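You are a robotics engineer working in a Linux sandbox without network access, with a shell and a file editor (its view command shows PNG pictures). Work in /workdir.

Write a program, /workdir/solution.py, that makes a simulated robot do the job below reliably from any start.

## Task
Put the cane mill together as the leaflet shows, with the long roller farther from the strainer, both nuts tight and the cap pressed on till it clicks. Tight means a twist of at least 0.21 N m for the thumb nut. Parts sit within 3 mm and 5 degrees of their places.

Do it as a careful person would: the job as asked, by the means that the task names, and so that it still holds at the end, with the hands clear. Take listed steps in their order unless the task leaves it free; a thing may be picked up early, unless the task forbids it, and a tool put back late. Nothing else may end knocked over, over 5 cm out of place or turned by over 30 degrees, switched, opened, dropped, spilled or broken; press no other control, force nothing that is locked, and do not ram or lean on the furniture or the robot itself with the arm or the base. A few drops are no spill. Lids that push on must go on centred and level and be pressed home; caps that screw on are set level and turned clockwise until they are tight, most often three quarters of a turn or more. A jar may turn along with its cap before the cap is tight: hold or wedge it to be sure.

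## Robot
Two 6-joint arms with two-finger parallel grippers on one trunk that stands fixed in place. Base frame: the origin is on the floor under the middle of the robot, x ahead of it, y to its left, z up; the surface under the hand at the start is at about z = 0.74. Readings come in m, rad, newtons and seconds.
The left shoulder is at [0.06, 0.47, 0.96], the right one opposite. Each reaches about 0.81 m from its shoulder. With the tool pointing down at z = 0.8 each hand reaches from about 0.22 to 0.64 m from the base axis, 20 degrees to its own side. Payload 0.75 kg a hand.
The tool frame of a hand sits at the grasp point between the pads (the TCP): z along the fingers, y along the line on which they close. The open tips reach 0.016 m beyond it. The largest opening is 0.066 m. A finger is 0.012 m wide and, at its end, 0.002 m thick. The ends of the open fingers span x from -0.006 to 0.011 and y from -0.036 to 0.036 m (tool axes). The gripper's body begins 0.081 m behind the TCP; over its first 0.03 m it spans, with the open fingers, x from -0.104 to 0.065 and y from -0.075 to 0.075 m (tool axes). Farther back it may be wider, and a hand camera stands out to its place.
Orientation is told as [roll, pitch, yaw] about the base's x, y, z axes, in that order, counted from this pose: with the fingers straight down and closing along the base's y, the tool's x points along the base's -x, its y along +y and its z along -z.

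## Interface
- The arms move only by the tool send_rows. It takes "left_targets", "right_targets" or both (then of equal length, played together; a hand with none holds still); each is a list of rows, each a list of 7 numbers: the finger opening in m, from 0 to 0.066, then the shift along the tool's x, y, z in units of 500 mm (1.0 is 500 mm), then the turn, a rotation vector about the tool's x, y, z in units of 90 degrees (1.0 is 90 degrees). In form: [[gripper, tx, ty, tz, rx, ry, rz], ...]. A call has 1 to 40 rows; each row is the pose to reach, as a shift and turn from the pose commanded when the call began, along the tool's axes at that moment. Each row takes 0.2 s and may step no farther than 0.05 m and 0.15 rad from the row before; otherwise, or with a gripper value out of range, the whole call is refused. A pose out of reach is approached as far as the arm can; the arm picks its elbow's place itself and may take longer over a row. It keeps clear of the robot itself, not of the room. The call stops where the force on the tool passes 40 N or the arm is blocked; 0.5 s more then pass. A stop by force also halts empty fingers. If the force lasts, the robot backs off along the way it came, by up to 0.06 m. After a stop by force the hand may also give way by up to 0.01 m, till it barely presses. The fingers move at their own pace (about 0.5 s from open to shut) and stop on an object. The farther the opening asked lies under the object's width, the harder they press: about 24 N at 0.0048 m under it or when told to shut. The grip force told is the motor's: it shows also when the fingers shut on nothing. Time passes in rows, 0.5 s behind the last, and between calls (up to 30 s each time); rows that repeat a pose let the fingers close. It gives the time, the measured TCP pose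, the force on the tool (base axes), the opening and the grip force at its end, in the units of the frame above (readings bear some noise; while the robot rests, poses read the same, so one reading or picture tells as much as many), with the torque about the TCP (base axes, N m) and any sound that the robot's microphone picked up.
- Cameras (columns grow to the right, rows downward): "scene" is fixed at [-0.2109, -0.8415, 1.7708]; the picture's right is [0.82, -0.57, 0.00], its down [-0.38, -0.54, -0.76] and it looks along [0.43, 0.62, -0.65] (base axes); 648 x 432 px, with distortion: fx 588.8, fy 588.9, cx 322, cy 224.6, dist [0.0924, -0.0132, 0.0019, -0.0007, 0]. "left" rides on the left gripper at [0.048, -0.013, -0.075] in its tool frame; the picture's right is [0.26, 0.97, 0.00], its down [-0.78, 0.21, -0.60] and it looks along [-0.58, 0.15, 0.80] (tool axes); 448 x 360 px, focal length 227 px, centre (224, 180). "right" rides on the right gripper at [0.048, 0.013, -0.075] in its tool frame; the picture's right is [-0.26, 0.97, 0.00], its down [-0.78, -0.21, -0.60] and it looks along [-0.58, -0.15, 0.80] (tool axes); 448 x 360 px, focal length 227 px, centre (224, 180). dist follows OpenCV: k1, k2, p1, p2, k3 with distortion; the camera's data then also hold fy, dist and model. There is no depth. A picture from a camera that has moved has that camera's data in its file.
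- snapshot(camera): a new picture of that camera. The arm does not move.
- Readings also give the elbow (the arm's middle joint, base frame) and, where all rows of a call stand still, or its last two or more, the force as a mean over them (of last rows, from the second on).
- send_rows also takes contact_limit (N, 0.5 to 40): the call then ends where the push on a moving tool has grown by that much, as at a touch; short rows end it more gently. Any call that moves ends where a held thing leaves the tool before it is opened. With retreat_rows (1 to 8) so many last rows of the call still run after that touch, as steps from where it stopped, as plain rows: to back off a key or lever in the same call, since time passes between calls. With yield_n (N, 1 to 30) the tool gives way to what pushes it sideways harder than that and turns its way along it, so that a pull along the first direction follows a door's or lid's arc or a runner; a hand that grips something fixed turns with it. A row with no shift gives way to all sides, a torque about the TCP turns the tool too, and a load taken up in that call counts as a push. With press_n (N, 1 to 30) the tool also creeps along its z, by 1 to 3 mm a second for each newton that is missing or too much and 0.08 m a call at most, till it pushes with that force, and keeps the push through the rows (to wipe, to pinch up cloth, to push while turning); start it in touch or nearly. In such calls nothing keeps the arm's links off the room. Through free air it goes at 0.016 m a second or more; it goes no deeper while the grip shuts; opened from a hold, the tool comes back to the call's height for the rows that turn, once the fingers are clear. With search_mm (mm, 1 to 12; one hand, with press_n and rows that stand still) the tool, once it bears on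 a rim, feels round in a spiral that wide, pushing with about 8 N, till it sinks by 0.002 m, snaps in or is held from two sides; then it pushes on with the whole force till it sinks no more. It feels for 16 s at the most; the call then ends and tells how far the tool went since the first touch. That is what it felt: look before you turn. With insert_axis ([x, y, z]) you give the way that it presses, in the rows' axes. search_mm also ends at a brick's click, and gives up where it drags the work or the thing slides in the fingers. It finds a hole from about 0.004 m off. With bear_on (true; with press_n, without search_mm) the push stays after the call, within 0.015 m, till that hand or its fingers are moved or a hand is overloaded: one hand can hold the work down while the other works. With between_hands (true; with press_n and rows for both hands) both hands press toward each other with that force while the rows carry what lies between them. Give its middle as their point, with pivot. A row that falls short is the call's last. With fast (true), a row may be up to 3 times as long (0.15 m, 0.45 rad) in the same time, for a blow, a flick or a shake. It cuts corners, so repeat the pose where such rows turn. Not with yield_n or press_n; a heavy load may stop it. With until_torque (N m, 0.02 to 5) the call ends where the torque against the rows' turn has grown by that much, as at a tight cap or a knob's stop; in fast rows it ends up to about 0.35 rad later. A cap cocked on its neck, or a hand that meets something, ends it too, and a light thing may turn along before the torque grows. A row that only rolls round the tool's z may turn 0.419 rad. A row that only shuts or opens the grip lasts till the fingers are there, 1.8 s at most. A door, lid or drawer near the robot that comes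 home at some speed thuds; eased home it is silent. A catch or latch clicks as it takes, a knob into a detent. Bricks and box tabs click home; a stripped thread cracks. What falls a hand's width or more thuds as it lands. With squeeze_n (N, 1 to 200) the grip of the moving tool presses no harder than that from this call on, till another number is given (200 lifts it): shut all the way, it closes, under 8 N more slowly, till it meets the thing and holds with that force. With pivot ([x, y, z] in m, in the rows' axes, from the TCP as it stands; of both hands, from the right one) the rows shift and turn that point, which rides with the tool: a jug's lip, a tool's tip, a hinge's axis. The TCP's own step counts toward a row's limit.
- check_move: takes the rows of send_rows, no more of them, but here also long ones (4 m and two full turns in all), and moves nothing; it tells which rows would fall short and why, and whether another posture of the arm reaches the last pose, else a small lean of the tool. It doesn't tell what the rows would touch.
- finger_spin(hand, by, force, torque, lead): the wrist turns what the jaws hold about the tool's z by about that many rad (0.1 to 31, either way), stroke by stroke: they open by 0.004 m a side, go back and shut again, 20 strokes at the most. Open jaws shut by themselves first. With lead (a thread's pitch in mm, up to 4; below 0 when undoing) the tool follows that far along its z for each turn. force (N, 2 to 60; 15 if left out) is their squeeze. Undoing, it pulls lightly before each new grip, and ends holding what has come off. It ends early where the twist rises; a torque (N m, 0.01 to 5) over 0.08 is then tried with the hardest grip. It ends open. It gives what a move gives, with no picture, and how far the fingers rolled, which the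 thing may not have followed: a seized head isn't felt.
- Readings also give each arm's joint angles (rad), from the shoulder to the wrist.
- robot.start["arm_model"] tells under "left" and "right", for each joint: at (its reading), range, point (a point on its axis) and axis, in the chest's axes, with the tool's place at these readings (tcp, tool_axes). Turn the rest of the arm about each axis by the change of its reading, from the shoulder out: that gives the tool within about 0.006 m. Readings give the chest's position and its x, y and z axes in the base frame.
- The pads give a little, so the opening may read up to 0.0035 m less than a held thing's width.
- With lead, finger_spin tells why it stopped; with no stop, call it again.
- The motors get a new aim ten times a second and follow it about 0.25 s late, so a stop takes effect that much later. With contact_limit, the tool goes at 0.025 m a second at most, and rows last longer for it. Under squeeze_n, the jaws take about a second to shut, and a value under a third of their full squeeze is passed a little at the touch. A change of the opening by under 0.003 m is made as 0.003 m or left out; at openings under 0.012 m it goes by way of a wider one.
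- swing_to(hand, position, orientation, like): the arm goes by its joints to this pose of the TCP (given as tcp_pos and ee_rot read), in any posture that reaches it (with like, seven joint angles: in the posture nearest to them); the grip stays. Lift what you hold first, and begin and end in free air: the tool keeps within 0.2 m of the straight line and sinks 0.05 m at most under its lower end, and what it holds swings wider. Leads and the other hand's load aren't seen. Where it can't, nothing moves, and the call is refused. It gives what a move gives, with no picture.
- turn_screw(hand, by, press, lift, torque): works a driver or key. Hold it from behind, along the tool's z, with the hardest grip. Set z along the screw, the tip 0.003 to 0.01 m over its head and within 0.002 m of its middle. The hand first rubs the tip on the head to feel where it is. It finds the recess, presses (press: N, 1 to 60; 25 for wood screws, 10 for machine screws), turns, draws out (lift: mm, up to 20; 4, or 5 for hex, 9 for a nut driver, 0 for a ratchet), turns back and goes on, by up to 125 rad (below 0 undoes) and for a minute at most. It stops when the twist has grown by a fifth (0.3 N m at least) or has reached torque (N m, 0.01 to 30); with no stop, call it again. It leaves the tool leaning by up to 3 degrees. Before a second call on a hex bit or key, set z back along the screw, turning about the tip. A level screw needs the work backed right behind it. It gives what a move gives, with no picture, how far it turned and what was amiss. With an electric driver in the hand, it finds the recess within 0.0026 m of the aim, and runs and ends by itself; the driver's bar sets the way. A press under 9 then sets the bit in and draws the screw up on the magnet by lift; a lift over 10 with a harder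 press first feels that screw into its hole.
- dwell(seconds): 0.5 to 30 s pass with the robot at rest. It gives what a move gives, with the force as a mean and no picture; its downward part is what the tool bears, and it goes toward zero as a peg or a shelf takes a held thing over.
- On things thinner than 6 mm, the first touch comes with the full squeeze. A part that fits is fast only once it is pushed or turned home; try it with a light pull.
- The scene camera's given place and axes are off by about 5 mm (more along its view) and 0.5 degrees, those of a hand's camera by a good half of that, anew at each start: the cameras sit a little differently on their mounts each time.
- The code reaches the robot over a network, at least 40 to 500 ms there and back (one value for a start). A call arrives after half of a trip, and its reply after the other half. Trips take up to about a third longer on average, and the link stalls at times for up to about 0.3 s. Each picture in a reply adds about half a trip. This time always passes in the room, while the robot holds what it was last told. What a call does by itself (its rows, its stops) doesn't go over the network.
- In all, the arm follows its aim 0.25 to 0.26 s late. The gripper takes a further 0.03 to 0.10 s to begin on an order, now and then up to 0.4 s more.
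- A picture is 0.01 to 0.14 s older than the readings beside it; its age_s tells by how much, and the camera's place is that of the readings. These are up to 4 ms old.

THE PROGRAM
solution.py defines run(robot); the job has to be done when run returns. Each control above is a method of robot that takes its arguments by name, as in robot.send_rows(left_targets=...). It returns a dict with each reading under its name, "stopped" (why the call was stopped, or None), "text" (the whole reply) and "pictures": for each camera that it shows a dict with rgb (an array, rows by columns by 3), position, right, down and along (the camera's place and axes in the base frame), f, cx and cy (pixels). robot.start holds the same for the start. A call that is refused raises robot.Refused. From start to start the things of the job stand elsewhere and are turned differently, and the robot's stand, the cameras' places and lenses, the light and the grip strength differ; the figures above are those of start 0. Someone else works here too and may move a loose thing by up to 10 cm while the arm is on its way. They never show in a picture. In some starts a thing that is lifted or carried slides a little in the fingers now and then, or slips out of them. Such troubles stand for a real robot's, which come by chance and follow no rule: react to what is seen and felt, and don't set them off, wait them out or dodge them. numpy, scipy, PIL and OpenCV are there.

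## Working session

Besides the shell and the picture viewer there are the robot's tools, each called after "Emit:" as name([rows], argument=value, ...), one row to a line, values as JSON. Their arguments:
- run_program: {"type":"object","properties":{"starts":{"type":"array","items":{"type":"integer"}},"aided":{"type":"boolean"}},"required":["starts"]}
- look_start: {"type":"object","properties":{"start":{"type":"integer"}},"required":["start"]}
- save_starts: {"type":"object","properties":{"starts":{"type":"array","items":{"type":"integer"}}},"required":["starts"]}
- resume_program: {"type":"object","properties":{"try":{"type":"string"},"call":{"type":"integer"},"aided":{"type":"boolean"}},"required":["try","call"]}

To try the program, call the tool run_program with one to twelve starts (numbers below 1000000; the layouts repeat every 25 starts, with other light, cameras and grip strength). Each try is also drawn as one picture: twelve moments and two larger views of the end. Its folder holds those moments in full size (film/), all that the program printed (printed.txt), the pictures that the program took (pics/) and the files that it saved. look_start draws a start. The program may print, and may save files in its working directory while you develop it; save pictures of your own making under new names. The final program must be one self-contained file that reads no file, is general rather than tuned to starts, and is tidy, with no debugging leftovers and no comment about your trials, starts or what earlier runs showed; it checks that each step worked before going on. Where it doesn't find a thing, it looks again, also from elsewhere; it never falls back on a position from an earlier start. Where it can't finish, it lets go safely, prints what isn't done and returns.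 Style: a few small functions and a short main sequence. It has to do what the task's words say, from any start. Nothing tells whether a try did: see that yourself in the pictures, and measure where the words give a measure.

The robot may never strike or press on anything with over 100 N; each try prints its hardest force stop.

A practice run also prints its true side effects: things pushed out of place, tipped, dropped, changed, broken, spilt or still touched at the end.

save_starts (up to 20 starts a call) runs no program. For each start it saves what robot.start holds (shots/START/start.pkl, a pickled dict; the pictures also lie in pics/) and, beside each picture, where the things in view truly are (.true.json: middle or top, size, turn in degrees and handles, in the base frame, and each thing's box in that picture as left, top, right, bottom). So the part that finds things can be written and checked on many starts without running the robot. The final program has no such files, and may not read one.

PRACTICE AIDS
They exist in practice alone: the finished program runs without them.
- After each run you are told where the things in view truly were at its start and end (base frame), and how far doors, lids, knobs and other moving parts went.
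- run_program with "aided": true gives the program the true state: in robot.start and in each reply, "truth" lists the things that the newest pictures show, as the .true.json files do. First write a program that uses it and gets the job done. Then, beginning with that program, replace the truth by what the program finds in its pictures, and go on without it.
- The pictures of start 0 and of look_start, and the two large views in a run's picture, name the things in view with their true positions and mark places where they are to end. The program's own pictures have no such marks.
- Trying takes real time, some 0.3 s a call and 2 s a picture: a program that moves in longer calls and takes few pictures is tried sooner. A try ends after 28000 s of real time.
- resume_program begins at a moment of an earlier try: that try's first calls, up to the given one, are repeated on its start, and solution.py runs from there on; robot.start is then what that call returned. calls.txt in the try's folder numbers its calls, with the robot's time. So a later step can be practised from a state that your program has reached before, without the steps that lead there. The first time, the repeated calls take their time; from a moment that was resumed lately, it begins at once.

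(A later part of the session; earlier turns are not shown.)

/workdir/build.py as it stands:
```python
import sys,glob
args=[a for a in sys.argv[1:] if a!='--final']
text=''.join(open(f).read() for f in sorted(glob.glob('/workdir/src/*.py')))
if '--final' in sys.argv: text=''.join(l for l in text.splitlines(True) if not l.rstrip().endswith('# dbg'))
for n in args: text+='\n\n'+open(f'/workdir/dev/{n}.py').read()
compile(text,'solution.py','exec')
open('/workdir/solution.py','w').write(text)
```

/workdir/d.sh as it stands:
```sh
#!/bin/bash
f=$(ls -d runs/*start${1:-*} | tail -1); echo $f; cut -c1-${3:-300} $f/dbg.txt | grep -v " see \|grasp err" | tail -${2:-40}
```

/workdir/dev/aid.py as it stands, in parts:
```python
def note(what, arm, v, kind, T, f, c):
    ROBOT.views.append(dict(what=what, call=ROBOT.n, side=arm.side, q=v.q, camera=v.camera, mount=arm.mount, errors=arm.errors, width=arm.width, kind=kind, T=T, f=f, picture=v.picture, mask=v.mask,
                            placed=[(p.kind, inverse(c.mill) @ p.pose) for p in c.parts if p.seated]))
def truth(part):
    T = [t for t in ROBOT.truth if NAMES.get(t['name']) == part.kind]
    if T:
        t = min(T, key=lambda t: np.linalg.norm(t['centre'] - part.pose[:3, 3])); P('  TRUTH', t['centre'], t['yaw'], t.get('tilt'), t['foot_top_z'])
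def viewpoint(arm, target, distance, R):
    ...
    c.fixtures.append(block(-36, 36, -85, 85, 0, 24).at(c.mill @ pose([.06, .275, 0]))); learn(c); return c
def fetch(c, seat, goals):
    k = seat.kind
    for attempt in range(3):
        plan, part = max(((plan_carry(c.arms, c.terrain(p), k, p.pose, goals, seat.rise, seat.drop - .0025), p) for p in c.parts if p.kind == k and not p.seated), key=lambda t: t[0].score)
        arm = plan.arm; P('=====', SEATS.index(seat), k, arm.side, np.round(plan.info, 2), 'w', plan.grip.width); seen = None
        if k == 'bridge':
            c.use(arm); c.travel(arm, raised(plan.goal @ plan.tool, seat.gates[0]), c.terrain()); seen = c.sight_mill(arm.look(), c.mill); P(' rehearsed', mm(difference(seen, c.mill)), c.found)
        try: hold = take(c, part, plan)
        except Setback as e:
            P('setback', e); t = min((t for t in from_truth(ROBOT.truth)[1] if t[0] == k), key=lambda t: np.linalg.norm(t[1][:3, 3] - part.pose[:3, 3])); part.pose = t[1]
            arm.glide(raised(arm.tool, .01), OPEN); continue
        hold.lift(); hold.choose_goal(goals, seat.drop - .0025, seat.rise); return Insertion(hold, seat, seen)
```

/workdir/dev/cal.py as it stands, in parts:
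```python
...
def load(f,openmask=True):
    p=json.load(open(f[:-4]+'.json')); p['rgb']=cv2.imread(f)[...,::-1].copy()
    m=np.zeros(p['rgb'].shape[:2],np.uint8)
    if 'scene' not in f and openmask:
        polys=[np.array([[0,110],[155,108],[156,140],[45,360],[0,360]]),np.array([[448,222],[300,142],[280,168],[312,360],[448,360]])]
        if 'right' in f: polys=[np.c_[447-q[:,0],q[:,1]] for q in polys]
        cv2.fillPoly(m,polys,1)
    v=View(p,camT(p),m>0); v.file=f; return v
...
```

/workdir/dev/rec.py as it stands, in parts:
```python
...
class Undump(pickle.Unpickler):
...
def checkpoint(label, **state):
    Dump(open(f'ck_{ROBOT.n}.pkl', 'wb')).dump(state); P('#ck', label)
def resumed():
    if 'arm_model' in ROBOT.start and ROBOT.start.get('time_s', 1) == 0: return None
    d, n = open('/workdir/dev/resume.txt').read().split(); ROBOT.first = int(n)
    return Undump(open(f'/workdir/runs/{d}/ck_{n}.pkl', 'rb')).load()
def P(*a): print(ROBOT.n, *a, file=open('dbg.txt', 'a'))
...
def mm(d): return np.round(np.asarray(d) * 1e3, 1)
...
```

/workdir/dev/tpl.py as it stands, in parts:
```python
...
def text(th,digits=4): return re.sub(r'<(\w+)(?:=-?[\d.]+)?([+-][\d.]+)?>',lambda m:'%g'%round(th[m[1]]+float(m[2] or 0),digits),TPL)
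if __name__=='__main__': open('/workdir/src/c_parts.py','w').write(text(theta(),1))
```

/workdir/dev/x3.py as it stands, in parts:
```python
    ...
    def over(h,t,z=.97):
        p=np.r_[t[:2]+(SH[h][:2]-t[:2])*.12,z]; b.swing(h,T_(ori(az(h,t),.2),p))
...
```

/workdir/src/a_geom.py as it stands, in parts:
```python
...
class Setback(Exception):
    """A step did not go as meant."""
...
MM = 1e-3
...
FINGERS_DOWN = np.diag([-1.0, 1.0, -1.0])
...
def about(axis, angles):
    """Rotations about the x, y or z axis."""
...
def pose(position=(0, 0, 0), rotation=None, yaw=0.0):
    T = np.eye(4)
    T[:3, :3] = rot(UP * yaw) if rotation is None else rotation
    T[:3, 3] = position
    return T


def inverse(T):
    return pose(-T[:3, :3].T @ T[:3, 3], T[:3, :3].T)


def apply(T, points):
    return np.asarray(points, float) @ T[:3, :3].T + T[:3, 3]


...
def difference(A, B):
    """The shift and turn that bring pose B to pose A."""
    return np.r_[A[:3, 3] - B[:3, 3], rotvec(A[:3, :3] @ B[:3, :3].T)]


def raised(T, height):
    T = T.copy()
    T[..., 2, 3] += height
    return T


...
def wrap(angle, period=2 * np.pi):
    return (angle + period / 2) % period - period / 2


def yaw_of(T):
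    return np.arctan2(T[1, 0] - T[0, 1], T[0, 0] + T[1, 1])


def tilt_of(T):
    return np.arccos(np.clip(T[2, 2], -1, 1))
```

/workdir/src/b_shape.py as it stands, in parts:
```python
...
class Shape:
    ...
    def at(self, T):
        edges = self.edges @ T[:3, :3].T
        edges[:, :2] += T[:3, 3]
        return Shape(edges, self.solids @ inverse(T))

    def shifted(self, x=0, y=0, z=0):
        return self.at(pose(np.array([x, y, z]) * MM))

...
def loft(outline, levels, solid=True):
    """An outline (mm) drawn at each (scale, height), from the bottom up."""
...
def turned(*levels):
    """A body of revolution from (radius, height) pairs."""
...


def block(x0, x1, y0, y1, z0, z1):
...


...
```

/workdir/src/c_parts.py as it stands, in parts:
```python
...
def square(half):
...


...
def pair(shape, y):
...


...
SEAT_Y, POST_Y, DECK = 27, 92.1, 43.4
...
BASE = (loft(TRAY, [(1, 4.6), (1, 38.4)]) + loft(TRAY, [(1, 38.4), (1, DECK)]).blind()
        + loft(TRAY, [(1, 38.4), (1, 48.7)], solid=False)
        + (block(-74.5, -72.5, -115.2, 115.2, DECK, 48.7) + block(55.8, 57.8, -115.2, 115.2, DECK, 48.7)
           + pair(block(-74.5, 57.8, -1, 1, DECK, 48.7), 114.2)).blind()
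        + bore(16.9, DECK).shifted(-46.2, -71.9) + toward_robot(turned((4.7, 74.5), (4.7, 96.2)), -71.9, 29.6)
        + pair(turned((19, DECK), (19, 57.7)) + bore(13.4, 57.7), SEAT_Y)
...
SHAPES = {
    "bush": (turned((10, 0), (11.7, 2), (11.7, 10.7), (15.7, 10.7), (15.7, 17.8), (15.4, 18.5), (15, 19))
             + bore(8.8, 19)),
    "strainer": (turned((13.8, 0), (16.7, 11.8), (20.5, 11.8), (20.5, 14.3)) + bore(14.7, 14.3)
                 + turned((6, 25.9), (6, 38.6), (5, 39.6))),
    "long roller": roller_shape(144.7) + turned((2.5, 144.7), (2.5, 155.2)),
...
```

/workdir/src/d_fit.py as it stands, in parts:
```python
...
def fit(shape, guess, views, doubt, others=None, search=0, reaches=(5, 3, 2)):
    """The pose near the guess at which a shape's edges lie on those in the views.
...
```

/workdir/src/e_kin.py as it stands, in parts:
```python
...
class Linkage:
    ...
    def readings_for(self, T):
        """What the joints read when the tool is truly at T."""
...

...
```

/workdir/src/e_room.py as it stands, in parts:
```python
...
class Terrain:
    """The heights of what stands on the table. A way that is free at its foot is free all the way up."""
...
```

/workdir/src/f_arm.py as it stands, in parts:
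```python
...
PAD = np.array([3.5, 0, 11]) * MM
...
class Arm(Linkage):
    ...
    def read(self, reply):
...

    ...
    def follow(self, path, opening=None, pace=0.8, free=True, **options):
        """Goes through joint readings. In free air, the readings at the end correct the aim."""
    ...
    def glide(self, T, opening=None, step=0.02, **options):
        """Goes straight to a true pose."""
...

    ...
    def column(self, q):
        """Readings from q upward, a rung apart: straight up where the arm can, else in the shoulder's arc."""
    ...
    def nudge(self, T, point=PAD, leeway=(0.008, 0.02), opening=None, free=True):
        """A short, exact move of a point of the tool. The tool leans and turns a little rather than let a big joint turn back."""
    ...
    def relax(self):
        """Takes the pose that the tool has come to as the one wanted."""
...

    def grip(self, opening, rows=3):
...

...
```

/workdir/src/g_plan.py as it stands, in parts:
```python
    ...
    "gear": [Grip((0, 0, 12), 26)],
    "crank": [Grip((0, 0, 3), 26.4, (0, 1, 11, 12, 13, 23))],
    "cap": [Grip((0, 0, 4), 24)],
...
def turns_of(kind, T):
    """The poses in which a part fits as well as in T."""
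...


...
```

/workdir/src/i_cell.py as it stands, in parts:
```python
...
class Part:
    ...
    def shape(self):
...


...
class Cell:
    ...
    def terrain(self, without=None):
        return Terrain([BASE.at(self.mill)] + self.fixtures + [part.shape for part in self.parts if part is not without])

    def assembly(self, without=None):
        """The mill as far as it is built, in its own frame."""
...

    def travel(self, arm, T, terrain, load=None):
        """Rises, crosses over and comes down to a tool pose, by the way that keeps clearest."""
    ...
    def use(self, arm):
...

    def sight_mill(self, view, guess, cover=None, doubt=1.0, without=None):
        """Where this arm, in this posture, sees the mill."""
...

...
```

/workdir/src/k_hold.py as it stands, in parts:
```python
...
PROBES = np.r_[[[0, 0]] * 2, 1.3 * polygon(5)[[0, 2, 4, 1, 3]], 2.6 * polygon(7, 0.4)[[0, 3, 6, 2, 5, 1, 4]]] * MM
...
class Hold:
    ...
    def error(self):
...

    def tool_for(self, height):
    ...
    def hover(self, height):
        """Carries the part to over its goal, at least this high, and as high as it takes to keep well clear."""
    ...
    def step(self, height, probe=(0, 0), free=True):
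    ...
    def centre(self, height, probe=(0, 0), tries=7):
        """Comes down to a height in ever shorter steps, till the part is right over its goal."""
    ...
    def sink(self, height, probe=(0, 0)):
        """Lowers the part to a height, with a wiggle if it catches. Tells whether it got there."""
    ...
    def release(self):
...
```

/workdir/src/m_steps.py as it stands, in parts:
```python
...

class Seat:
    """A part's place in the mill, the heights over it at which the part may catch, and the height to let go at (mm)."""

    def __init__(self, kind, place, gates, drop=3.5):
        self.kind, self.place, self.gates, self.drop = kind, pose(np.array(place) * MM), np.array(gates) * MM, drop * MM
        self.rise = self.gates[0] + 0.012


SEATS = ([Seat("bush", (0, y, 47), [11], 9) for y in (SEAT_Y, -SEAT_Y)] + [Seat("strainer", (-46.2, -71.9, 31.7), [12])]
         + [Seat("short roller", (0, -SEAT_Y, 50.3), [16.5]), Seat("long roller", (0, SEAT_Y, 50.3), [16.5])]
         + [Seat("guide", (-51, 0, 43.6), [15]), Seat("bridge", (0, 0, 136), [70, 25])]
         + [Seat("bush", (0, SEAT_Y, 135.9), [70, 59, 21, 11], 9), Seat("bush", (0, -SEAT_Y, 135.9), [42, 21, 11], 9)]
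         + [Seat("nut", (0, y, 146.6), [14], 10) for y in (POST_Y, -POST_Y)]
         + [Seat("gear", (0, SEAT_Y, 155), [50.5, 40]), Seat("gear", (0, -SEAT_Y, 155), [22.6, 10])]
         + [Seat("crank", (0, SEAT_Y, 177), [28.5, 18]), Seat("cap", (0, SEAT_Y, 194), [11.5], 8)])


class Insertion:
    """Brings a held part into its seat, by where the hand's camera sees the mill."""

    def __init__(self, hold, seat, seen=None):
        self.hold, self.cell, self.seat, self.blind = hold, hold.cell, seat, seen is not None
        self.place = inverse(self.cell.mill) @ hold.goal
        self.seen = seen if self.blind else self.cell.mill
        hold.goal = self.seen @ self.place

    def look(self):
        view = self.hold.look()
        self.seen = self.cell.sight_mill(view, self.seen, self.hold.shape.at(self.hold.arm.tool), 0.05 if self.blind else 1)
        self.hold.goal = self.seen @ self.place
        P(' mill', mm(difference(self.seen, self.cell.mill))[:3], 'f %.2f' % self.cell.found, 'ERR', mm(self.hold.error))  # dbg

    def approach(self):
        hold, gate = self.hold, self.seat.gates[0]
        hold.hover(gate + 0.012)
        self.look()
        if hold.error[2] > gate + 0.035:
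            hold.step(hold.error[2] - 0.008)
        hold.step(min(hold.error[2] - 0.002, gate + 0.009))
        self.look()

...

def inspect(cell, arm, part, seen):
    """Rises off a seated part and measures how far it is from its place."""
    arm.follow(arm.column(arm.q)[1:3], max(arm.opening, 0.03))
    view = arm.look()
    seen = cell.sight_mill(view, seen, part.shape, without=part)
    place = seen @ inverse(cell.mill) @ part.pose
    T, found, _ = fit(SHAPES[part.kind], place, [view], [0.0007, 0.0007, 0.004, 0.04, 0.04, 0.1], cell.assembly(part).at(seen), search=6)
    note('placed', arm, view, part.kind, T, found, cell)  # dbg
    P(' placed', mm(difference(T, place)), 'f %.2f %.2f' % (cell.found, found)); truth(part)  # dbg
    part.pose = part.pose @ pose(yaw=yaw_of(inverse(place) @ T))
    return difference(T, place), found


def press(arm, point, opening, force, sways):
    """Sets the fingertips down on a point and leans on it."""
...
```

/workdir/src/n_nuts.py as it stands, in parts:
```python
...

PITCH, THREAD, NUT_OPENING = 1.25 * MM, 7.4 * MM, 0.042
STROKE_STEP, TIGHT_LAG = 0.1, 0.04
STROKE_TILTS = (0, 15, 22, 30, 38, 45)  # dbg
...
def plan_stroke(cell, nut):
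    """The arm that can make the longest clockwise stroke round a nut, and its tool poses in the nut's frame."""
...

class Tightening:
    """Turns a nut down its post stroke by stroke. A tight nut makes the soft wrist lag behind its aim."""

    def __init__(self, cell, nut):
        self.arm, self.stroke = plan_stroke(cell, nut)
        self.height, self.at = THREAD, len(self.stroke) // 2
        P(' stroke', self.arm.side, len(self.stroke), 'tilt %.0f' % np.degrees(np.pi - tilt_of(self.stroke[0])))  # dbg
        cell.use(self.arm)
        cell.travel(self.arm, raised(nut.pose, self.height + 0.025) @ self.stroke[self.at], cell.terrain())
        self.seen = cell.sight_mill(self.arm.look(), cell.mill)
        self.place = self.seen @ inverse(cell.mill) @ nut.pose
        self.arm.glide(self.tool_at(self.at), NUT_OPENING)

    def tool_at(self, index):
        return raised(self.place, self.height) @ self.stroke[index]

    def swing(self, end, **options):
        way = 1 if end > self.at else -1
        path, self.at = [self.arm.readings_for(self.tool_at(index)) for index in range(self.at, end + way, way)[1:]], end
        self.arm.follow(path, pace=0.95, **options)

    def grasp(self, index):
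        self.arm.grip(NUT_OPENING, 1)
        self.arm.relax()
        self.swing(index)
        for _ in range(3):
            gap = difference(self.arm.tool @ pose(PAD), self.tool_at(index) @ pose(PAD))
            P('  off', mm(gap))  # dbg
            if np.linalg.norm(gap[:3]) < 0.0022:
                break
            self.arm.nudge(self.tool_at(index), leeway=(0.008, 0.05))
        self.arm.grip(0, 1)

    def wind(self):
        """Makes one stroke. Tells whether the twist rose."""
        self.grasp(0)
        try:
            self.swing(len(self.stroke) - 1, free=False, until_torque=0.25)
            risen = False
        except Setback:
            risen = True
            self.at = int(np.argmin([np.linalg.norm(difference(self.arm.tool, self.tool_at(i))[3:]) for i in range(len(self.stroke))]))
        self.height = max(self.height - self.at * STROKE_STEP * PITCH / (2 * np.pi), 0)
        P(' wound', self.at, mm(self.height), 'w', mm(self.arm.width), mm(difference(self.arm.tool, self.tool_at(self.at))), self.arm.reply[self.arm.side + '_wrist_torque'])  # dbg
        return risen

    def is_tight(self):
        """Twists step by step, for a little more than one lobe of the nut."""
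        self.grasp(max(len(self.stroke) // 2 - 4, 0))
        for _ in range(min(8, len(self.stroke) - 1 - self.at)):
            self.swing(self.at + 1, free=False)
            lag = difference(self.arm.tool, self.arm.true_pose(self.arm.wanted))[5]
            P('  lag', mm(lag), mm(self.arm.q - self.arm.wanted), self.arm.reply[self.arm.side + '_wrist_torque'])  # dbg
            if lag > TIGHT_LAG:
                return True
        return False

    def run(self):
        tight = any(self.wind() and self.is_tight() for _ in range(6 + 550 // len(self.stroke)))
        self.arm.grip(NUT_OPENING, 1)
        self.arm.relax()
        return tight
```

View /workdir/v/a.png

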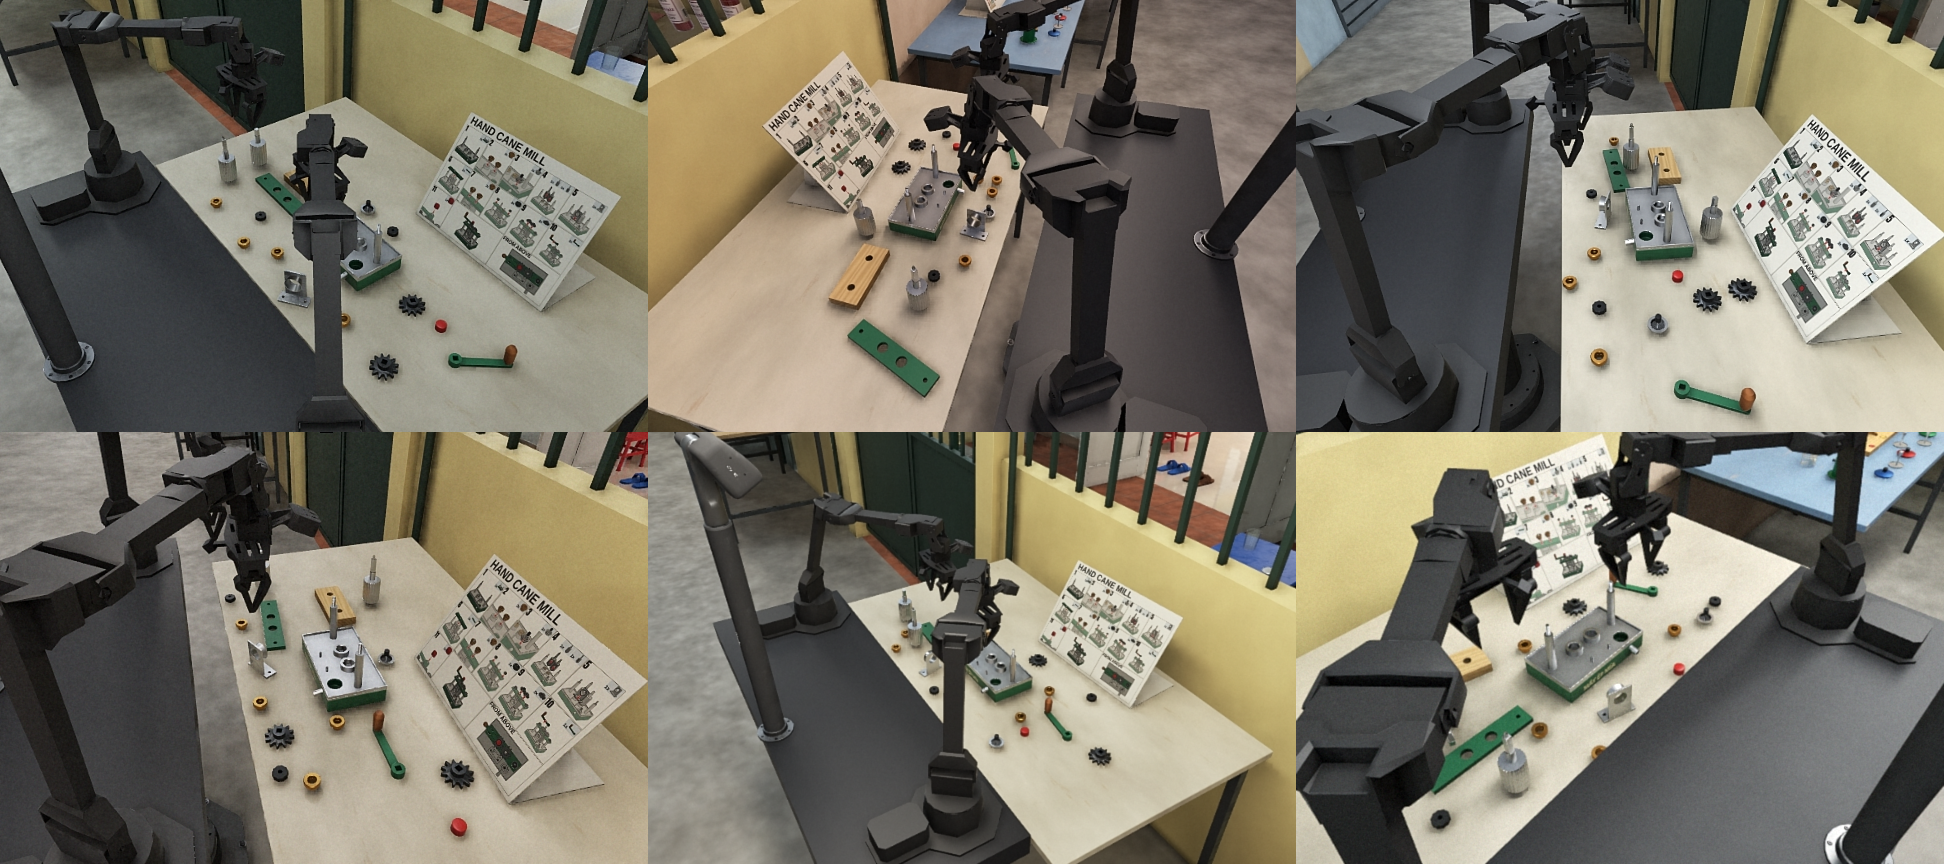

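```bash
cd /workdir
python - <<'EOF'
p='dev/rec.py'; s=open(p).read()
s=s.replace('''    d, n = open('/workdir/dev/resume.txt').read().split(); ROBOT.first = int(n)
    return Undump(open(f'/workdir/runs/{d}/ck_{n}.pkl', 'rb')).load()''','''    d, n, *at = open('/workdir/dev/resume.txt').read().split(); ROBOT.first = int(at[0] if at else n)
    return Undump(open(f'/workdir/runs/{d}/ck_{n}.pkl', 'rb')).load()''')
open(p,'w').write(s)
p='src/c_parts.py'; s=open(p).read()
s+='''SHAFT_ENDS = {"long roller": loft(square(5.1), [(1, 106.7), (1, 144.7)]) + turned((2.5, 144.7), (2.5, 155.2)),
              "short roller": loft(square(5.1), [(1, 106.7), (1, 127.3)])}
STAND = block(0, 168, -790, 790, 740, 843) + pair(turned((100, 843), (100, 1000)).shifted(60), 470)
'''
open(p,'w').write(s)
p='src/i_cell.py'; s=open(p).read()
s=s.replace('Terrain([BASE.at(self.mill)]','Terrain([STAND, BASE.at(self.mill)]')
s+='''
    def sight_turn(self, view, part, seen, cover):
        """Measures how a seated roller or gear is turned. Gives its pose as the arm sees it."""
        place, others = seen @ inverse(self.mill) @ part.pose, self.assembly(part).at(seen) + cover
        period = np.pi / 2 if part.kind in SHAFT_ENDS else np.pi / 6
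        T, found, count = max((fit(SHAFT_ENDS.get(part.kind, SHAPES[part.kind]), place @ pose(yaw=yaw), [view],
                                   [0.0007, 0.0007, 0.001, 0.001, 0.001, 0.15], others, search=2, reaches=(3, 2, 2))
                               for yaw in np.arange(-3, 3) * period / 6), key=lambda result: result[1])
        P('  turn', part.kind, mm(difference(T, place)), 'f %.2f' % found, count, 'yaw %.0f' % np.degrees(yaw_of(T))); truth(part)  # dbg
        note('shaft', self.busy, view, part.kind, T, found, self)  # dbg
        if found < 0.45 or count < 25:
            return place
        part.pose = part.pose @ pose(yaw=yaw_of(inverse(place) @ T))
        return T

    def seated(self, kind):
        return [part for part in self.parts if part.seated and part.kind == kind]
'''
open(p,'w').write(s)
p='src/n_nuts.py'; s=open(p).read()
i=s.index('class Tightening')
s=s[:i].replace('''PITCH, THREAD, NUT_OPENING = 1.25 * MM, 7.4 * MM, 0.042
STROKE_STEP, TIGHT_LAG = 0.1, 0.04''','''LEAD, THREAD, NUT_OPENING = 1.25 * MM / (2 * np.pi), 7.5 * MM, 0.042
STROKE_STEP, FIRM_TWIST, TIGHT_TWIST = 0.1, 0.3, 0.42''')+'''class Tightening:
    """Turns a nut down its post: in long strokes while it is high, then in short steps, reading the twist."""

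    def __init__(self, cell, nut, height):
        self.arm, self.stroke = plan_stroke(cell, nut)
        self.height, self.at, self.last = height, len(self.stroke) // 2, len(self.stroke) - 1
        P(' stroke', self.arm.side, len(self.stroke), 'tilt %.0f' % np.degrees(np.pi - tilt_of(self.stroke[0])))  # dbg
        cell.use(self.arm)
        cell.travel(self.arm, raised(nut.pose, self.height + 0.025) @ self.stroke[self.at], cell.terrain())
        self.seen = cell.sight_mill(self.arm.look(), cell.mill)
        self.place = self.seen @ inverse(cell.mill) @ nut.pose
        self.arm.glide(self.tool_at(self.at), NUT_OPENING)

    def tool_at(self, index):
        return raised(self.place, max(self.height, 0)) @ self.stroke[index]

    def swing(self, end, **options):
        way = 1 if end > self.at else -1
        path, self.at = [self.arm.readings_for(self.tool_at(index)) for index in range(self.at, end + way, way)[1:]], end
        self.arm.follow(path, pace=0.95, **options)

    def let_go(self):
        self.arm.grip(NUT_OPENING, 1)
        self.arm.relax()

    def regrip(self):
        self.let_go()
        self.swing(0)
        for _ in range(3):
            if np.linalg.norm(difference(self.arm.tool @ pose(PAD), self.tool_at(0) @ pose(PAD))[:3]) < 0.0025:
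                break
            self.arm.nudge(self.tool_at(0), leeway=(0.008, 0.05))
        self.arm.grip(0, 1)
        if not 0.025 < self.arm.width < 0.033:
            raise Setback("the fingers missed the nut")

    def turn(self, steps):
        """Turns the nut by at most so many steps. Gives the twist (N m) at the end."""
        if self.at == self.last or not self.arm.opening == 0:
            self.regrip()
        steps = min(steps, self.last - self.at)
        self.swing(self.at + steps, free=False, until_torque=0.2)
        self.height -= steps * STROKE_STEP * LEAD
        P(' turned', steps, mm(self.height), 'w', mm(self.arm.width), mm(difference(self.arm.tool, self.tool_at(self.at))), self.arm.reply[self.arm.side + '_wrist_torque'])  # dbg
        return self.arm.reply[self.arm.side + "_wrist_torque"][2]

    def run(self):
        """Tells whether the nut got tight. Pads that slip over its lobes have twisted it as hard as they can."""
        twists = [0.0]
        while twists[-1] < TIGHT_TWIST and np.sum(np.array(twists[-14:]) > FIRM_TWIST) < 5 and self.height > -0.002:
            free_run = int((self.height / LEAD - 2.2) / STROKE_STEP)
            twists.append(self.turn(1 if twists[-1] > FIRM_TWIST - 0.05 else max(free_run, 2)))
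        self.let_go()
        return self.height > -0.002
'''
open(p,'w').write(s)

p='src/m_steps.py'; s=open(p).read()
i=s.index('class Seat:'); j=s.index('def inspect')
s=s[:i]+'''class Seat:
    """A part's place in the mill, the heights over it at which the part may catch, the height to let go at (mm),
    and the roller whose shaft it goes over."""

    def __init__(self, kind, place, gates, drop=3.5, shaft=None):
        self.kind, self.place, self.gates, self.drop = kind, pose(np.array(place) * MM), np.array(gates) * MM, drop * MM
        self.rise, self.shaft = self.gates[0] + 0.012, shaft


LONG, SHORT = "long roller", "short roller"
SEATS = ([Seat("bush", (0, y, 47), [11], 9) for y in (SEAT_Y, -SEAT_Y)] + [Seat("strainer", (-46.2, -71.9, 31.7), [12])]
         + [Seat(SHORT, (0, -SEAT_Y, 50.3), [16.5]), Seat(LONG, (0, SEAT_Y, 50.3), [16.5])]
         + [Seat("guide", (-51, 0, 43.6), [15]), Seat("bridge", (0, 0, 136), [70, 25])]
         + [Seat("bush", (0, SEAT_Y, 135.9), [70, 59], 15, LONG), Seat("bush", (0, -SEAT_Y, 135.9), [42], 15, SHORT)]
         + [Seat("nut", (0, y, 146.6), [14], 10) for y in (POST_Y, -POST_Y)]
         + [Seat("gear", (0, SEAT_Y, 155), [50.5, 40], 5, LONG), Seat("gear", (0, -SEAT_Y, 155), [22.6], 5, SHORT)]
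         + [Seat("crank", (0, SEAT_Y, 177), [28.5, 18], 5, LONG), Seat("cap", (0, SEAT_Y, 194), [11.5], 8, LONG)])
KEYED = ("gear", "crank")


class Insertion:
    """Brings a held part into its seat, by where the hand's camera sees the mill."""

    def __init__(self, hold, seat, seen=None):
        self.hold, self.cell, self.seat, self.blind = hold, hold.cell, seat, seen is not None and seat.kind == "bridge"
        self.place = inverse(self.cell.mill) @ hold.goal
        self.seen = self.cell.mill if seen is None else seen
        hold.goal = self.seen @ self.place

    def look(self):
        hold = self.hold
        view = hold.look()
        cover = hold.shape.at(hold.arm.tool)
        self.seen = self.cell.sight_mill(view, self.seen, cover, 0.05 if self.blind else 1)
        hold.goal = self.seen @ self.place
        if self.seat.shaft:
            shaft = self.cell.sight_turn(view, self.cell.seated(self.seat.shaft)[0], self.seen, cover)
            turn = wrap(yaw_of(inverse(hold.goal) @ shaft), np.pi / 2) * (self.seat.kind in KEYED)
            self.place = self.place @ pose(yaw=turn)
            hold.goal = self.seen @ self.place
            hold.goal[:2, 3] = apply(shaft, [0, 0, 0.13])[:2]
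        P(' mill', mm(difference(self.seen, self.cell.mill))[:3], 'f %.2f' % self.cell.found, 'ERR', mm(self.hold.error))  # dbg

    def approach(self):
        hold, gate = self.hold, self.seat.gates[0]
        hold.hover(gate + 0.012)
        self.look()
        if hold.error[2] > gate + 0.035:
            hold.step(hold.error[2] - 0.008)
        hold.step(min(hold.error[2] - 0.002, gate + 0.009))
        self.look()

    def thread(self, gate):
        hold = self.hold
        for count, probe in enumerate(PROBES):
            if count:
                hold.arm.relax()
                hold.step(gate + 0.005, probe)
                self.look()
            hold.centre(gate + 0.002, probe, 4 if gate == self.seat.gates[0] else 3)
            truth(hold.part, hold.goal)  # dbg
            if hold.sink(max(gate - 0.003, self.seat.drop), probe):
                return
        raise Setback(f"the {self.seat.kind} does not go in")

    def mesh(self, other):
        """Turns the held gear, and its roller with it, till its teeth stand over the other gear's gaps."""
        hold, roller = self.hold, self.cell.seated(self.seat.shaft)[0]
        hold.sink(0.016)
        self.cell.sight_turn(hold.look(), other, self.seen, hold.shape.at(hold.arm.tool))
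        turn = wrap(np.pi / 12 - yaw_of(inverse(self.cell.mill) @ other.pose) - yaw_of(self.place), np.pi / 6)
        P(' mesh %.1f' % np.degrees(turn))  # dbg
        self.place, roller.pose = self.place @ pose(yaw=turn), roller.pose @ pose(yaw=turn)
        hold.goal = hold.goal @ pose(yaw=turn + np.clip(turn, -0.07, 0.07))
        hold.arm.glide(hold.tool_for(0.014))
        hold.goal = hold.goal @ pose(yaw=-np.clip(turn, -0.07, 0.07))

    def finish(self):
        hold = self.hold
        for height in np.linspace(hold.error[2], self.seat.drop, 1 + int(np.ceil(max(hold.error[2] - self.seat.drop, 0) / 0.009)))[1:]:
            hold.sink(height)
        hold.look(); P(' bias', mm((hold.error[:3]) @ about(2, yaw_of(hold.arm.tool @ pose(rotation=FINGERS_DOWN)))))  # dbg
        hold.release()
        hold.part.pose, hold.part.seated = self.cell.mill @ self.place, True


'''+s[j:]
open(p,'w').write(s)
p='dev/aid.py'; s=open(p).read()
s=s.replace("def truth(part):","def truth(part, near=None):").replace("t['centre'] - part.pose[:3, 3])); P(","t['centre'] - (part.pose if near is None else near)[:3, 3])); P(")
s=s.replace('''def fetch(c, seat, goals):
    k = seat.kind''','''def fetch(c, seat, goals):
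    k = seat.kind
    if k in KEYED: goals = turns_of(k, pose(goals[0][:3, 3], c.seated(seat.shaft)[0].pose[:3, :3]))''')
open(p,'w').write(s)
p='src/g_plan.py'; s=open(p).read()
s=s.replace('(0, 1, 11, 12, 13, 23)','FLANKS')
open(p,'w').write(s)
EOF
cat > dev/x18.py <<'EOF'
def experiment(robot):
    global STROKE_TILTS
    st = resumed(); c = st['c']; part = st['part']; arm = c.arms[1]
    arm.read(robot.start); arm.relax(); arm.grip(.042, 1); arm.follow(arm.column(arm.q)[1:3])
    STROKE_TILTS = (38,)
    t = Tightening(c, part, .0075 - 16 * 2.1 * LEAD); t.stroke = t.stroke[max(t.at - 11, 0):t.at + 11]; t.at = min(t.at, 11); t.last = len(t.stroke) - 1
    w = t.turn
    def turn(n): r = w(n); truth(part); return r
    t.turn = turn
    P('tight', t.run()); inspect(c, t.arm, part, t.seen)
    for r in (LONG, SHORT):
        p = c.seated(r)[0]; P(r, np.degrees(yaw_of(p.pose))); tt = [t for t in ROBOT.truth if t['name'] == r][0]; p.pose = pose(p.pose[:3, 3], yaw=np.radians(tt['yaw'] + 6))
    for i in range(11, 15):
        checkpoint('step', c=c, i=i); seat = SEATS[i]; k = seat.kind
        job = fetch(c, seat, turns_of(k, c.mill @ seat.place)); job.approach(); arm, part = job.hold.arm, job.hold.part
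        checkpoint('over', c=c, i=i, job=job)
        for gate in seat.gates: job.thread(gate)
        if i == 12: job.mesh(c.seated('gear')[0])
        job.finish(); truth(part)
        if k == 'cap':
            checkpoint('cap', c=c, i=i, job=job); press(arm, apply(job.hold.goal, [0, 0, .021]), .003, 10, []); truth(part)
        inspect(c, arm, part, job.seen)
    checkpoint('step', c=c, i=15)
EOF
sed -i 's/^PROBES = np.r_\[\(.*\)\] \* MM/PROBES = np.r_[\1][:7] * MM/' src/k_hold.py; grep -n PROBES src/k_hold.py
python build.py rec world aid x18; echo "033_start6 596 667" > dev/resume.txt
```

```text
7:PROBES = np.r_[[[0, 0]] * 2, 1.3 * polygon(5)[[0, 2, 4, 1, 3]], 2.6 * polygon(7, 0.4)[[0, 3, 6, 2, 5, 1, 4]]][:7] * MM
```

Emit:
resume_program(try="033_start6", call=667, aided=true)

```text
start 6: the program ran to its end; ended at 1881 s after 33 calls; force stops 0; side effects: cm nut1 is still touched; picture: runs/035_start6/film.png
truly, at the start (base frame, m): bronze bush middle [0.288, 0.362, 0.75], turned -58.0 degrees; bronze bush middle [0.305, 0.135, 0.75], turned -12.0 degrees; bronze bush middle [0.315, -0.167, 0.75], turned -12.0 degrees; bronze bush middle [0.363, -0.34, 0.75], turned -178.0 degrees; juice strainer middle [0.375, -0.161, 0.76], turned 98.0 degrees; feed guide middle [0.286, 0.017, 0.78], turned -120.0 degrees; long roller middle [0.307, 0.265, 0.818], turned 86.0 degrees; mill gear middle [0.491, -0.328, 0.751], turned -159.0 degrees; short roller middle [0.379, 0.266, 0.804], turned -88.0 degrees; mill gear middle [0.53, -0.193, 0.751], turned 51.0 degrees; mill bridge middle [0.447, 0.247, 0.745], turned -93.0 degrees; mill crank middle [0.617, -0.01, 0.769], turned -106.0 degrees; thumb nut middle [0.646, 0.227, 0.748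], turned -1.0 degrees; thumb nut middle [0.386, -0.277, 0.748], turned -133.0 degrees; shaft cap middle [0.263, -0.149, 0.748], turned 111.0 degrees; cane mill base middle [0.452, 0.0, 0.82], turned -90.0 degrees
truly, at the end (base frame, m): bronze bush middle [0.47, 0.027, 0.885], turned 42.0 degrees; bronze bush middle [0.47, -0.027, 0.888], turned 56.0 degrees; feed guide middle [0.421, 0.0, 0.824], turned -90.0 degrees; long roller middle [0.47, 0.027, 0.868], turned -42.0 degrees; mill gear middle [0.491, -0.328, 0.751], turned -159.0 degrees; short roller middle [0.47, -0.027, 0.854], turned 32.0 degrees; mill bridge middle [0.47, 0.0, 0.881], turned 90.0 degrees; mill crank middle [0.617, -0.01, 0.769], turned -106.0 degrees; thumb nut middle [0.47, 0.092, 0.895], turned -112.0 degrees; thumb nut middle [0.47, -0.092, 0.895], turned 6.0 degrees; cane mill base middle [0.452, 0.0, 0.82], turned -90.0 degrees; leaflet middle [0.791, -0.148, 0.873], turned -97.0 degrees; roller holder middle [0.53, 0.275, 0.752], turned -90.0 degrees
py", line 1292, in turn
    self.swing(self.at + steps, free=False, until_torque=0.2)
    ~~~~~~~~~~^^^^^^^^^^^^^^^^^^^^^^^^^^^^^^^^^^^^^^^^^^^^^^^
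  File "solution.py", line 1270, in swing
    self.arm.follow(path, pace=0.95, **options)
    ~~~~~~~~~~~~~~~^^^^^^^^^^^^^^^^^^^^^^^^^^^^
  File "solution.py", line 653, in follow
    raise Setback(self.reply["stopped"])
<run_path>.Setback: stopped in row 4 (right hand): the torque grew by the amount asked; the commanded pose is now the measured one

calls 700 real s 212 cpu 1
```

```bash
cd /workdir; ./d.sh 6 190 200 | grep -v travel
```

```text
runs/035_start6
669  stroke right 35 tilt 38
677  turned 18 0.5 w 29.8 [ 0.3  0.2 -1.9 -1.   5.5  9.4] [0.08, -0.03, 0.1]
677   TRUTH [0.47, -0.092, 0.895] 137.0 0 [0.887, 0.903]
678  turned 2 0.4 w 29.8 [ 0.1  0.3 -2.  -0.6  4.7  5.4] [0.09, -0.19, 0.18]
678   TRUTH [0.47, -0.092, 0.895] 126.0 0 [0.887, 0.903]
679  turned 1 0.4 w 29.8 [ 0.3  0.8 -1.9 -0.1  3.9  6.8] [0.02, -0.04, 0.13]
679   TRUTH [0.47, -0.092, 0.895] 120.0 0 [0.887, 0.903]
683  turned 2 0.4 w 28.3 [ 1.5  0.5  1.9  4.7 -3.9  2.7] [-0.06, 0.12, 0.06]
683   TRUTH [0.47, -0.092, 0.895] 112.0 0 [0.887, 0.903]
684  turned 2 0.3 w 27.9 [ 1.6 -0.7  2.1  3.9 -4.4 -0.8] [-0.06, 0.33, 0.09]
684   TRUTH [0.47, -0.092, 0.895] 103.0 0 [0.887, 0.903]
685  turned 2 0.3 w 27.9 [ 1.5 -0.7  1.8  1.5 -4.1  5.3] [0.0, 0.01, 0.03]
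685   TRUTH [0.47, -0.092, 0.895] 92.0 0 [0.887, 0.903]
686  turned 2 0.2 w 27.8 [ 1.3 -0.9  1.7  2.7 -1.8  6.9] [-0.06, 0.15, 0.07]
686   TRUTH [0.47, -0.092, 0.895] 81.0 0 [0.887, 0.903]
687  turned 2 0.2 w 27.8 [ 1.2 -0.8  1.7  6.  -0.4  5. ] [-0.04, 0.22, 0.05]
687   TRUTH [0.47, -0.092, 0.895] 70.0 0 [0.887, 0.903]
688  turned 2 0.2 w 27.8 [ 1.  -0.3  1.6  5.9 -0.5 -0.1] [0.13, -0.03, 0.07]
688   TRUTH [0.47, -0.092, 0.895] 58.0 0 [0.887, 0.903]
689  turned 2 0.1 w 27.8 [ 0.8 -0.3  1.3  8.7 -2.6  1.3] [0.19, 0.02, 0.09]
689   TRUTH [0.47, -0.092, 0.895] 47.0 0 [0.887, 0.903]
690  turned 2 0.1 w 27.8 [ 0.4 -0.2  1.3  6.8 -2.2  5.7] [0.21, 0.05, 0.11]
690   TRUTH [0.47, -0.092, 0.895] 36.0 0 [0.887, 0.903]
691  turned 2 0.0 w 27.8 [0.7 0.1 1.2 2.8 1.1 3.6] [-0.08, 0.16, 0.03]
691   TRUTH [0.47, -0.092, 0.895] 24.0 0 [0.887, 0.903]
692  turned 2 -0.0 w 27.8 [ 0.7  0.3  0.8 -1.  -2.8 18. ] [0.02, -0.02, 0.25]
692   TRUTH [0.47, -0.092, 0.895] 14.0 0 [0.887, 0.903]
693  turned 1 -0.0 w 27.8 [ 0.5  0.3  1.  -9.1  1.9 18.5] [0.0, 0.01, 0.3]
693   TRUTH [0.47, -0.092, 0.895] 9.0 0 [0.887, 0.903]
697  turned 1 -0.0 w 29.8 [  1.7  -0.6  -1.7  -2.2 -15.4  23.4] [-0.06, -0.04, 0.36]
697   TRUTH [0.47, -0.092, 0.895] 8.0 0 [0.887, 0.903]
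698  turned 1 -0.1 w 29.8 [ 1.7 -0.6 -1.8 -4.4 -7.6 21.5] [-0.01, -0.07, 0.23]
698   TRUTH [0.47, -0.092, 0.895] 8.0 0 [0.887, 0.903]
699  turned 2 -0.1 w 28.6 [ 1.5  0.1 -1.8 -1.3  1.7  5.4] [-0.04, 0.28, 0.09]
699   TRUTH [0.47, -0.092, 0.895] 8.0 0 [0.887, 0.903]
700 STOPPED stopped in row 4 (right hand): the torque grew by the amount asked; the commanded pose is now the measured one
700 Traceback (most recent call last):
  File "solution.py", line 1347, in run
    try: experiment(r)
         ~~~~~~~~~~^^^
  File "solution.py", line 1432, in experiment
    P('tight', t.run()); inspect(c, t.arm, part, t.seen)
               ~~~~~^^
  File "solution.py", line 1302, in run
    twists.append(self.turn(1 if twists[-1] > FIRM_TWIST - 0.05 else max(free_run, 2)))
                  ~~~~~~~~~^^^^^^^^^^^^^^^^^^^^^^^^^^^^^^^^^^^^^^^^^^^^^^^^^^^^^^^^^^^
  File "solution.py", line 1430, in turn
    def turn(n): r = w(n); truth(part); return r
                     ~^^^
  File "solution.py", line 1292, in turn
    self.swing(self.at + steps, free=False, until_torque=0.2)
    ~~~~~~~~~~^^^^^^^^^^^^^^^^^^^^^^^^^^^^^^^^^^^^^^^^^^^^^^^
  File "solution.py", line 1270, in swing
    self.arm.follow(path, pace=0.95, **options)
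    ~~~~~~~~~~~~~~~^^^^^^^^^^^^^^^^^^^^^^^^^^^^
  File "solution.py", line 653, in follow
    raise Setback(self.reply["stopped"])
<run_path>.Setback: stopped in row 4 (right hand): the torque grew by the amount asked; the commanded pose is now the measured one
```

```bash
cd /workdir; python - <<'EOF'
p='src/n_nuts.py'; s=open(p).read()
i=s.index('    def turn(self')
s=s[:i]+'''    def turn(self, steps):
        """Turns the nut by at most so many steps. Gives the twist (N m) at the end."""
        if self.at == self.last or self.arm.opening > 0:
            self.regrip()
        first, steps = self.at, min(steps, self.last - self.at)
        try:
            self.swing(first + steps, free=False, **({"until_torque": 0.2} if steps > 2 else {}))
            twist = self.arm.reply[self.arm.side + "_wrist_torque"][2]
        except Setback:
            self.at = int(np.argmax(np.sum(self.stroke[:, :3, :3] * (inverse(self.place) @ self.arm.tool)[:3, :3], (1, 2))))
            twist = FIRM_TWIST
            self.let_go()
        self.height -= (self.at - first) * STROKE_STEP * LEAD
        P(' turned', steps, mm(self.height), 'w', mm(self.arm.width), mm(difference(self.arm.tool, self.tool_at(self.at))[:3]), twist)  # dbg
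        return twist

    def run(self):
        """Tells whether the nut got tight. Pads that slip over its lobes have twisted it as hard as they can."""
        twists = np.zeros(1)
        while twists[-1] < TIGHT_TWIST and np.sum(twists[-14:] > FIRM_TWIST) < 6 and self.height > -0.002:
            free_run = int((self.height / LEAD - 1.8) / STROKE_STEP)
            twists = np.r_[twists, self.turn(1 if twists[-6:].max() > FIRM_TWIST - 0.04 else max(free_run, 2))]
        self.let_go()
        return self.height > -0.002
'''
open(p,'w').write(s)
p='dev/x18.py'; s=open(p).read()
s=s.replace(".0075 - 16 * 2.1 * LEAD",".0")
open(p,'w').write(s)
EOF
python build.py rec world aid x18; echo "033_start6 596 700" > dev/resume.txt
```

```text
(no output)
```

Emit:
resume_program(try="035_start6", call=700, aided=true)

```text
start 6: the program ran to its end; ended at 2049 s after 77 calls; force stops 0; side effects: none; picture: runs/036_start6/film.png
truly, at the start (base frame, m): bronze bush middle [0.288, 0.362, 0.75], turned -58.0 degrees; bronze bush middle [0.305, 0.135, 0.75], turned -12.0 degrees; bronze bush middle [0.315, -0.167, 0.75], turned -12.0 degrees; bronze bush middle [0.363, -0.34, 0.75], turned -178.0 degrees; juice strainer middle [0.375, -0.161, 0.76], turned 98.0 degrees; feed guide middle [0.286, 0.017, 0.78], turned -120.0 degrees; long roller middle [0.307, 0.265, 0.818], turned 86.0 degrees; mill gear middle [0.491, -0.328, 0.751], turned -159.0 degrees; short roller middle [0.379, 0.266, 0.804], turned -88.0 degrees; mill gear middle [0.53, -0.193, 0.751], turned 51.0 degrees; mill bridge middle [0.447, 0.247, 0.745], turned -93.0 degrees; mill crank middle [0.617, -0.01, 0.769], turned -106.0 degrees; thumb nut middle [0.646, 0.227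, 0.748], turned -1.0 degrees; thumb nut middle [0.386, -0.277, 0.748], turned -133.0 degrees; shaft cap middle [0.263, -0.149, 0.748], turned 111.0 degrees; cane mill base middle [0.452, 0.0, 0.82], turned -90.0 degrees
truly, at the end (base frame, m): long roller middle [0.47, 0.027, 0.868], turned -45.0 degrees; mill gear middle [0.47, 0.027, 0.907], turned -47.0 degrees; short roller middle [0.47, -0.027, 0.854], turned 31.0 degrees; mill gear middle [0.47, -0.027, 0.908], turned 31.0 degrees; mill bridge middle [0.47, 0.0, 0.881], turned 90.0 degrees; mill crank middle [0.617, -0.01, 0.769], turned -106.0 degrees; thumb nut middle [0.47, 0.092, 0.895], turned -111.0 degrees; thumb nut middle [0.47, -0.092, 0.895], turned 1.0 degrees; cane mill base middle [0.452, 0.0, 0.82], turned -90.0 degrees; leaflet middle [0.791, -0.148, 0.873], turned -97.0 degrees; roller holder middle [0.53, 0.275, 0.752], turned -90.0 degrees
in run
    try: experiment(r)
         ~~~~~~~~~~^^^
  File "solution.py", line 1443, in experiment
    job = fetch(c, seat, turns_of(k, c.mill @ seat.place)); job.approach(); arm, part = job.hold.arm, job.hold.part
  File "solution.py", line 1419, in fetch
    arm = plan.arm; P('=====', SEATS.index(seat), k, arm.side, np.round(plan.info, 2), 'w', plan.grip.width); seen = None
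                                                     ^^^^^^^^
AttributeError: 'NoneType' object has no attribute 'side'

calls 777 real s 322 cpu 5
```

```bash
cd /workdir; ./d.sh 6 190 200 | grep -v travel
```

```text
runs/036_start6
702  stroke right 35 tilt 38
710  turned 2 -0.0 w 29.8 [ 1.3  0.2 -1.9] 0.32
710   TRUTH [0.47, -0.092, 0.895] 6.0 0 [0.887, 0.903]
711  turned 1 -0.1 w 29.5 [ 1.2  0.4 -1.9] 0.07
711   TRUTH [0.47, -0.092, 0.895] 6.0 0 [0.887, 0.903]
712  turned 1 -0.1 w 29.0 [ 1.2 -0.4 -1.9] 0.12
712   TRUTH [0.47, -0.092, 0.895] 6.0 0 [0.887, 0.903]
713  turned 1 -0.1 w 28.1 [ 1.2 -0.9 -1.9] 0.08
713   TRUTH [0.47, -0.092, 0.895] 6.0 0 [0.887, 0.903]
714  turned 1 -0.1 w 27.8 [ 1.3 -0.6 -2.3] 0.38
714   TRUTH [0.47, -0.092, 0.895] 6.0 0 [0.887, 0.903]
715  turned 1 -0.1 w 27.8 [ 1.2 -0.4 -2. ] 0.52
715   TRUTH [0.47, -0.092, 0.895] 1.0 0 [0.887, 0.903]
716 tight True
718  placed [  0.5  -0.2  -0.6   6.5   2.8 193.5] f 0.58 0.77
718   TRUTH [0.47, -0.092, 0.895] 0.0 0 [0.887, 0.903]
718 long roller -46.560333779524
718 short roller 29.38344767187655
718 #ck step
718 ===== 11 gear right [ 1.  1. 35.] w 0.026000000000000002
730  goal merit 1.09
733   turn long roller [ -0.2  -0.2  -0.4   0.1  -0.1 -55.6] f 0.70 86 yaw -40
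733   TRUTH [0.47, 0.027, 0.868] -42.0 0 [0.79, 0.945]
733  mill [ 1.7 -0.4 -1.4] f 0.70 ERR [-1.5 -2.3 77.1 17.8 -8.3 60.9]
735   turn long roller [  -0.1    0.3    0.2    4.7   -2.2 -126.3] f 0.66 86 yaw -47
735   TRUTH [0.47, 0.027, 0.868] -42.0 0 [0.79, 0.945]
735  mill [ 2.7 -0.7 -0.9] f 0.61 ERR [  0.1   0.3  58.7   8.3  -1.6 145.1]
735 #ck over
736  centre [[0.3, 0.2, 54.2]] [ 3.  -1.8 -3. ]
736   TRUTH [0.469, 0.027, 0.96] -47.0 1 [0.949, 0.972]
738  sink 47.5 [[0.0, 1.9, 49.1], [0.7, 1.2, 45.2]] [-6.3  5.4 -7.4]
740  centre [[1.0, 1.9, 44.8], [-0.1, -0.3, 42.7]] [ -9.9  10.4 -19.5]
740   TRUTH [0.469, 0.027, 0.949] -48.0 1 [0.937, 0.96]
742  sink 37.0 [[0.4, 0.7, 38.8], [0.1, -0.0, 30.9]] [-20.2  19.1 -20.2]
743  sink 22.2 [[-0.1, -1.0, 17.9]] [-19.4  22.3 -22.3]
744  sink 13.6 [[-0.4, -0.6, 8.7]] [-18.3  24.4 -20.3]
745  sink 5.0 [[0.7, -0.1, 1.2]] [-19.1   7.5 -20.2]
746  bias [-0.   0.   2.1]
747   TRUTH [0.47, 0.027, 0.907] -47.0 0 [0.896, 0.918]
749  placed [ -0.3   0.    1.6   3.6   9.2 -19.8] f 0.55 0.65
749   TRUTH [0.47, 0.027, 0.907] -47.0 0 [0.896, 0.918]
749 #ck step
749 ===== 12 gear right [ 1.  1. 20.] w 0.026000000000000002
759  goal merit 1.09
762   turn short roller [ -0.1  -0.3  -0.1   0.1  -0.  -73.6] f 0.70 38 yaw 33
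762   TRUTH [0.47, -0.027, 0.854] 32.0 0 [0.79, 0.917]
762  mill [-0.3 -0.2 -0.2] f 0.63 ERR [-2.7 -2.8 61.7  8.6 -8.3 76.2]
765   turn short roller [  0.    0.3   0.1  -0.1   0.  -79.8] f 0.52 11 yaw 29
765   TRUTH [0.47, -0.027, 0.854] 32.0 0 [0.79, 0.917]
765  mill [-0.7 -0.   0.2] f 0.59 ERR [ 0.   0.7 32.1  7.1  6.3 -6.3]
765 #ck over
767  centre [[0.3, 0.2, 26.8], [0.4, 0.3, 25.4]] [-3.1 10.8  6.5]
767   TRUTH [0.47, -0.025, 0.932] 34.0 0 [0.921, 0.943]
768  sink 19.6 [[0.5, -0.6, 15.3]] [-4.8  6.  -6.9]
769  sink 16.0 [[0.0, -0.9, 10.2]] [-7.4  6.5 -4.6]
770  hand [ 0.6 -0.  -0.3  2.  28.4  0.7] f 0.67 w 26.1
770   turn gear [-0.1 -0.4  0.5  0.1 -0.  -0.3] f 0.65 233 yaw -48
770   TRUTH [0.47, 0.027, 0.907] -47.0 0 [0.896, 0.918]
770  mesh -1.9
773  sink 5.0 [[0.2, -0.6, 6.0], [-0.3, -0.9, 2.5]] [-16.9   5.1  -9.3]
774  bias [-0.5 -0.4  2.7]
775   TRUTH [0.47, -0.027, 0.908] 31.0 3 [0.895, 0.921]
777  placed [ -0.3   0.1   2.2  49.6  20.6 -10.6] f 0.65 0.69
777   TRUTH [0.47, -0.027, 0.908] 31.0 3 [0.895, 0.921]
777 #ck step
777 Traceback (most recent call last):
  File "solution.py", line 1353, in run
    try: experiment(r)
         ~~~~~~~~~~^^^
  File "solution.py", line 1443, in experiment
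    job = fetch(c, seat, turns_of(k, c.mill @ seat.place)); job.approach(); arm, part = job.hold.arm, job.hold.part
  File "solution.py", line 1419, in fetch
    arm = plan.arm; P('=====', SEATS.index(seat), k, arm.side, np.round(plan.info, 2), 'w', plan.grip.width); seen = None
                                                     ^^^^^^^^
AttributeError: 'NoneType' object has no attribute 'side'
```

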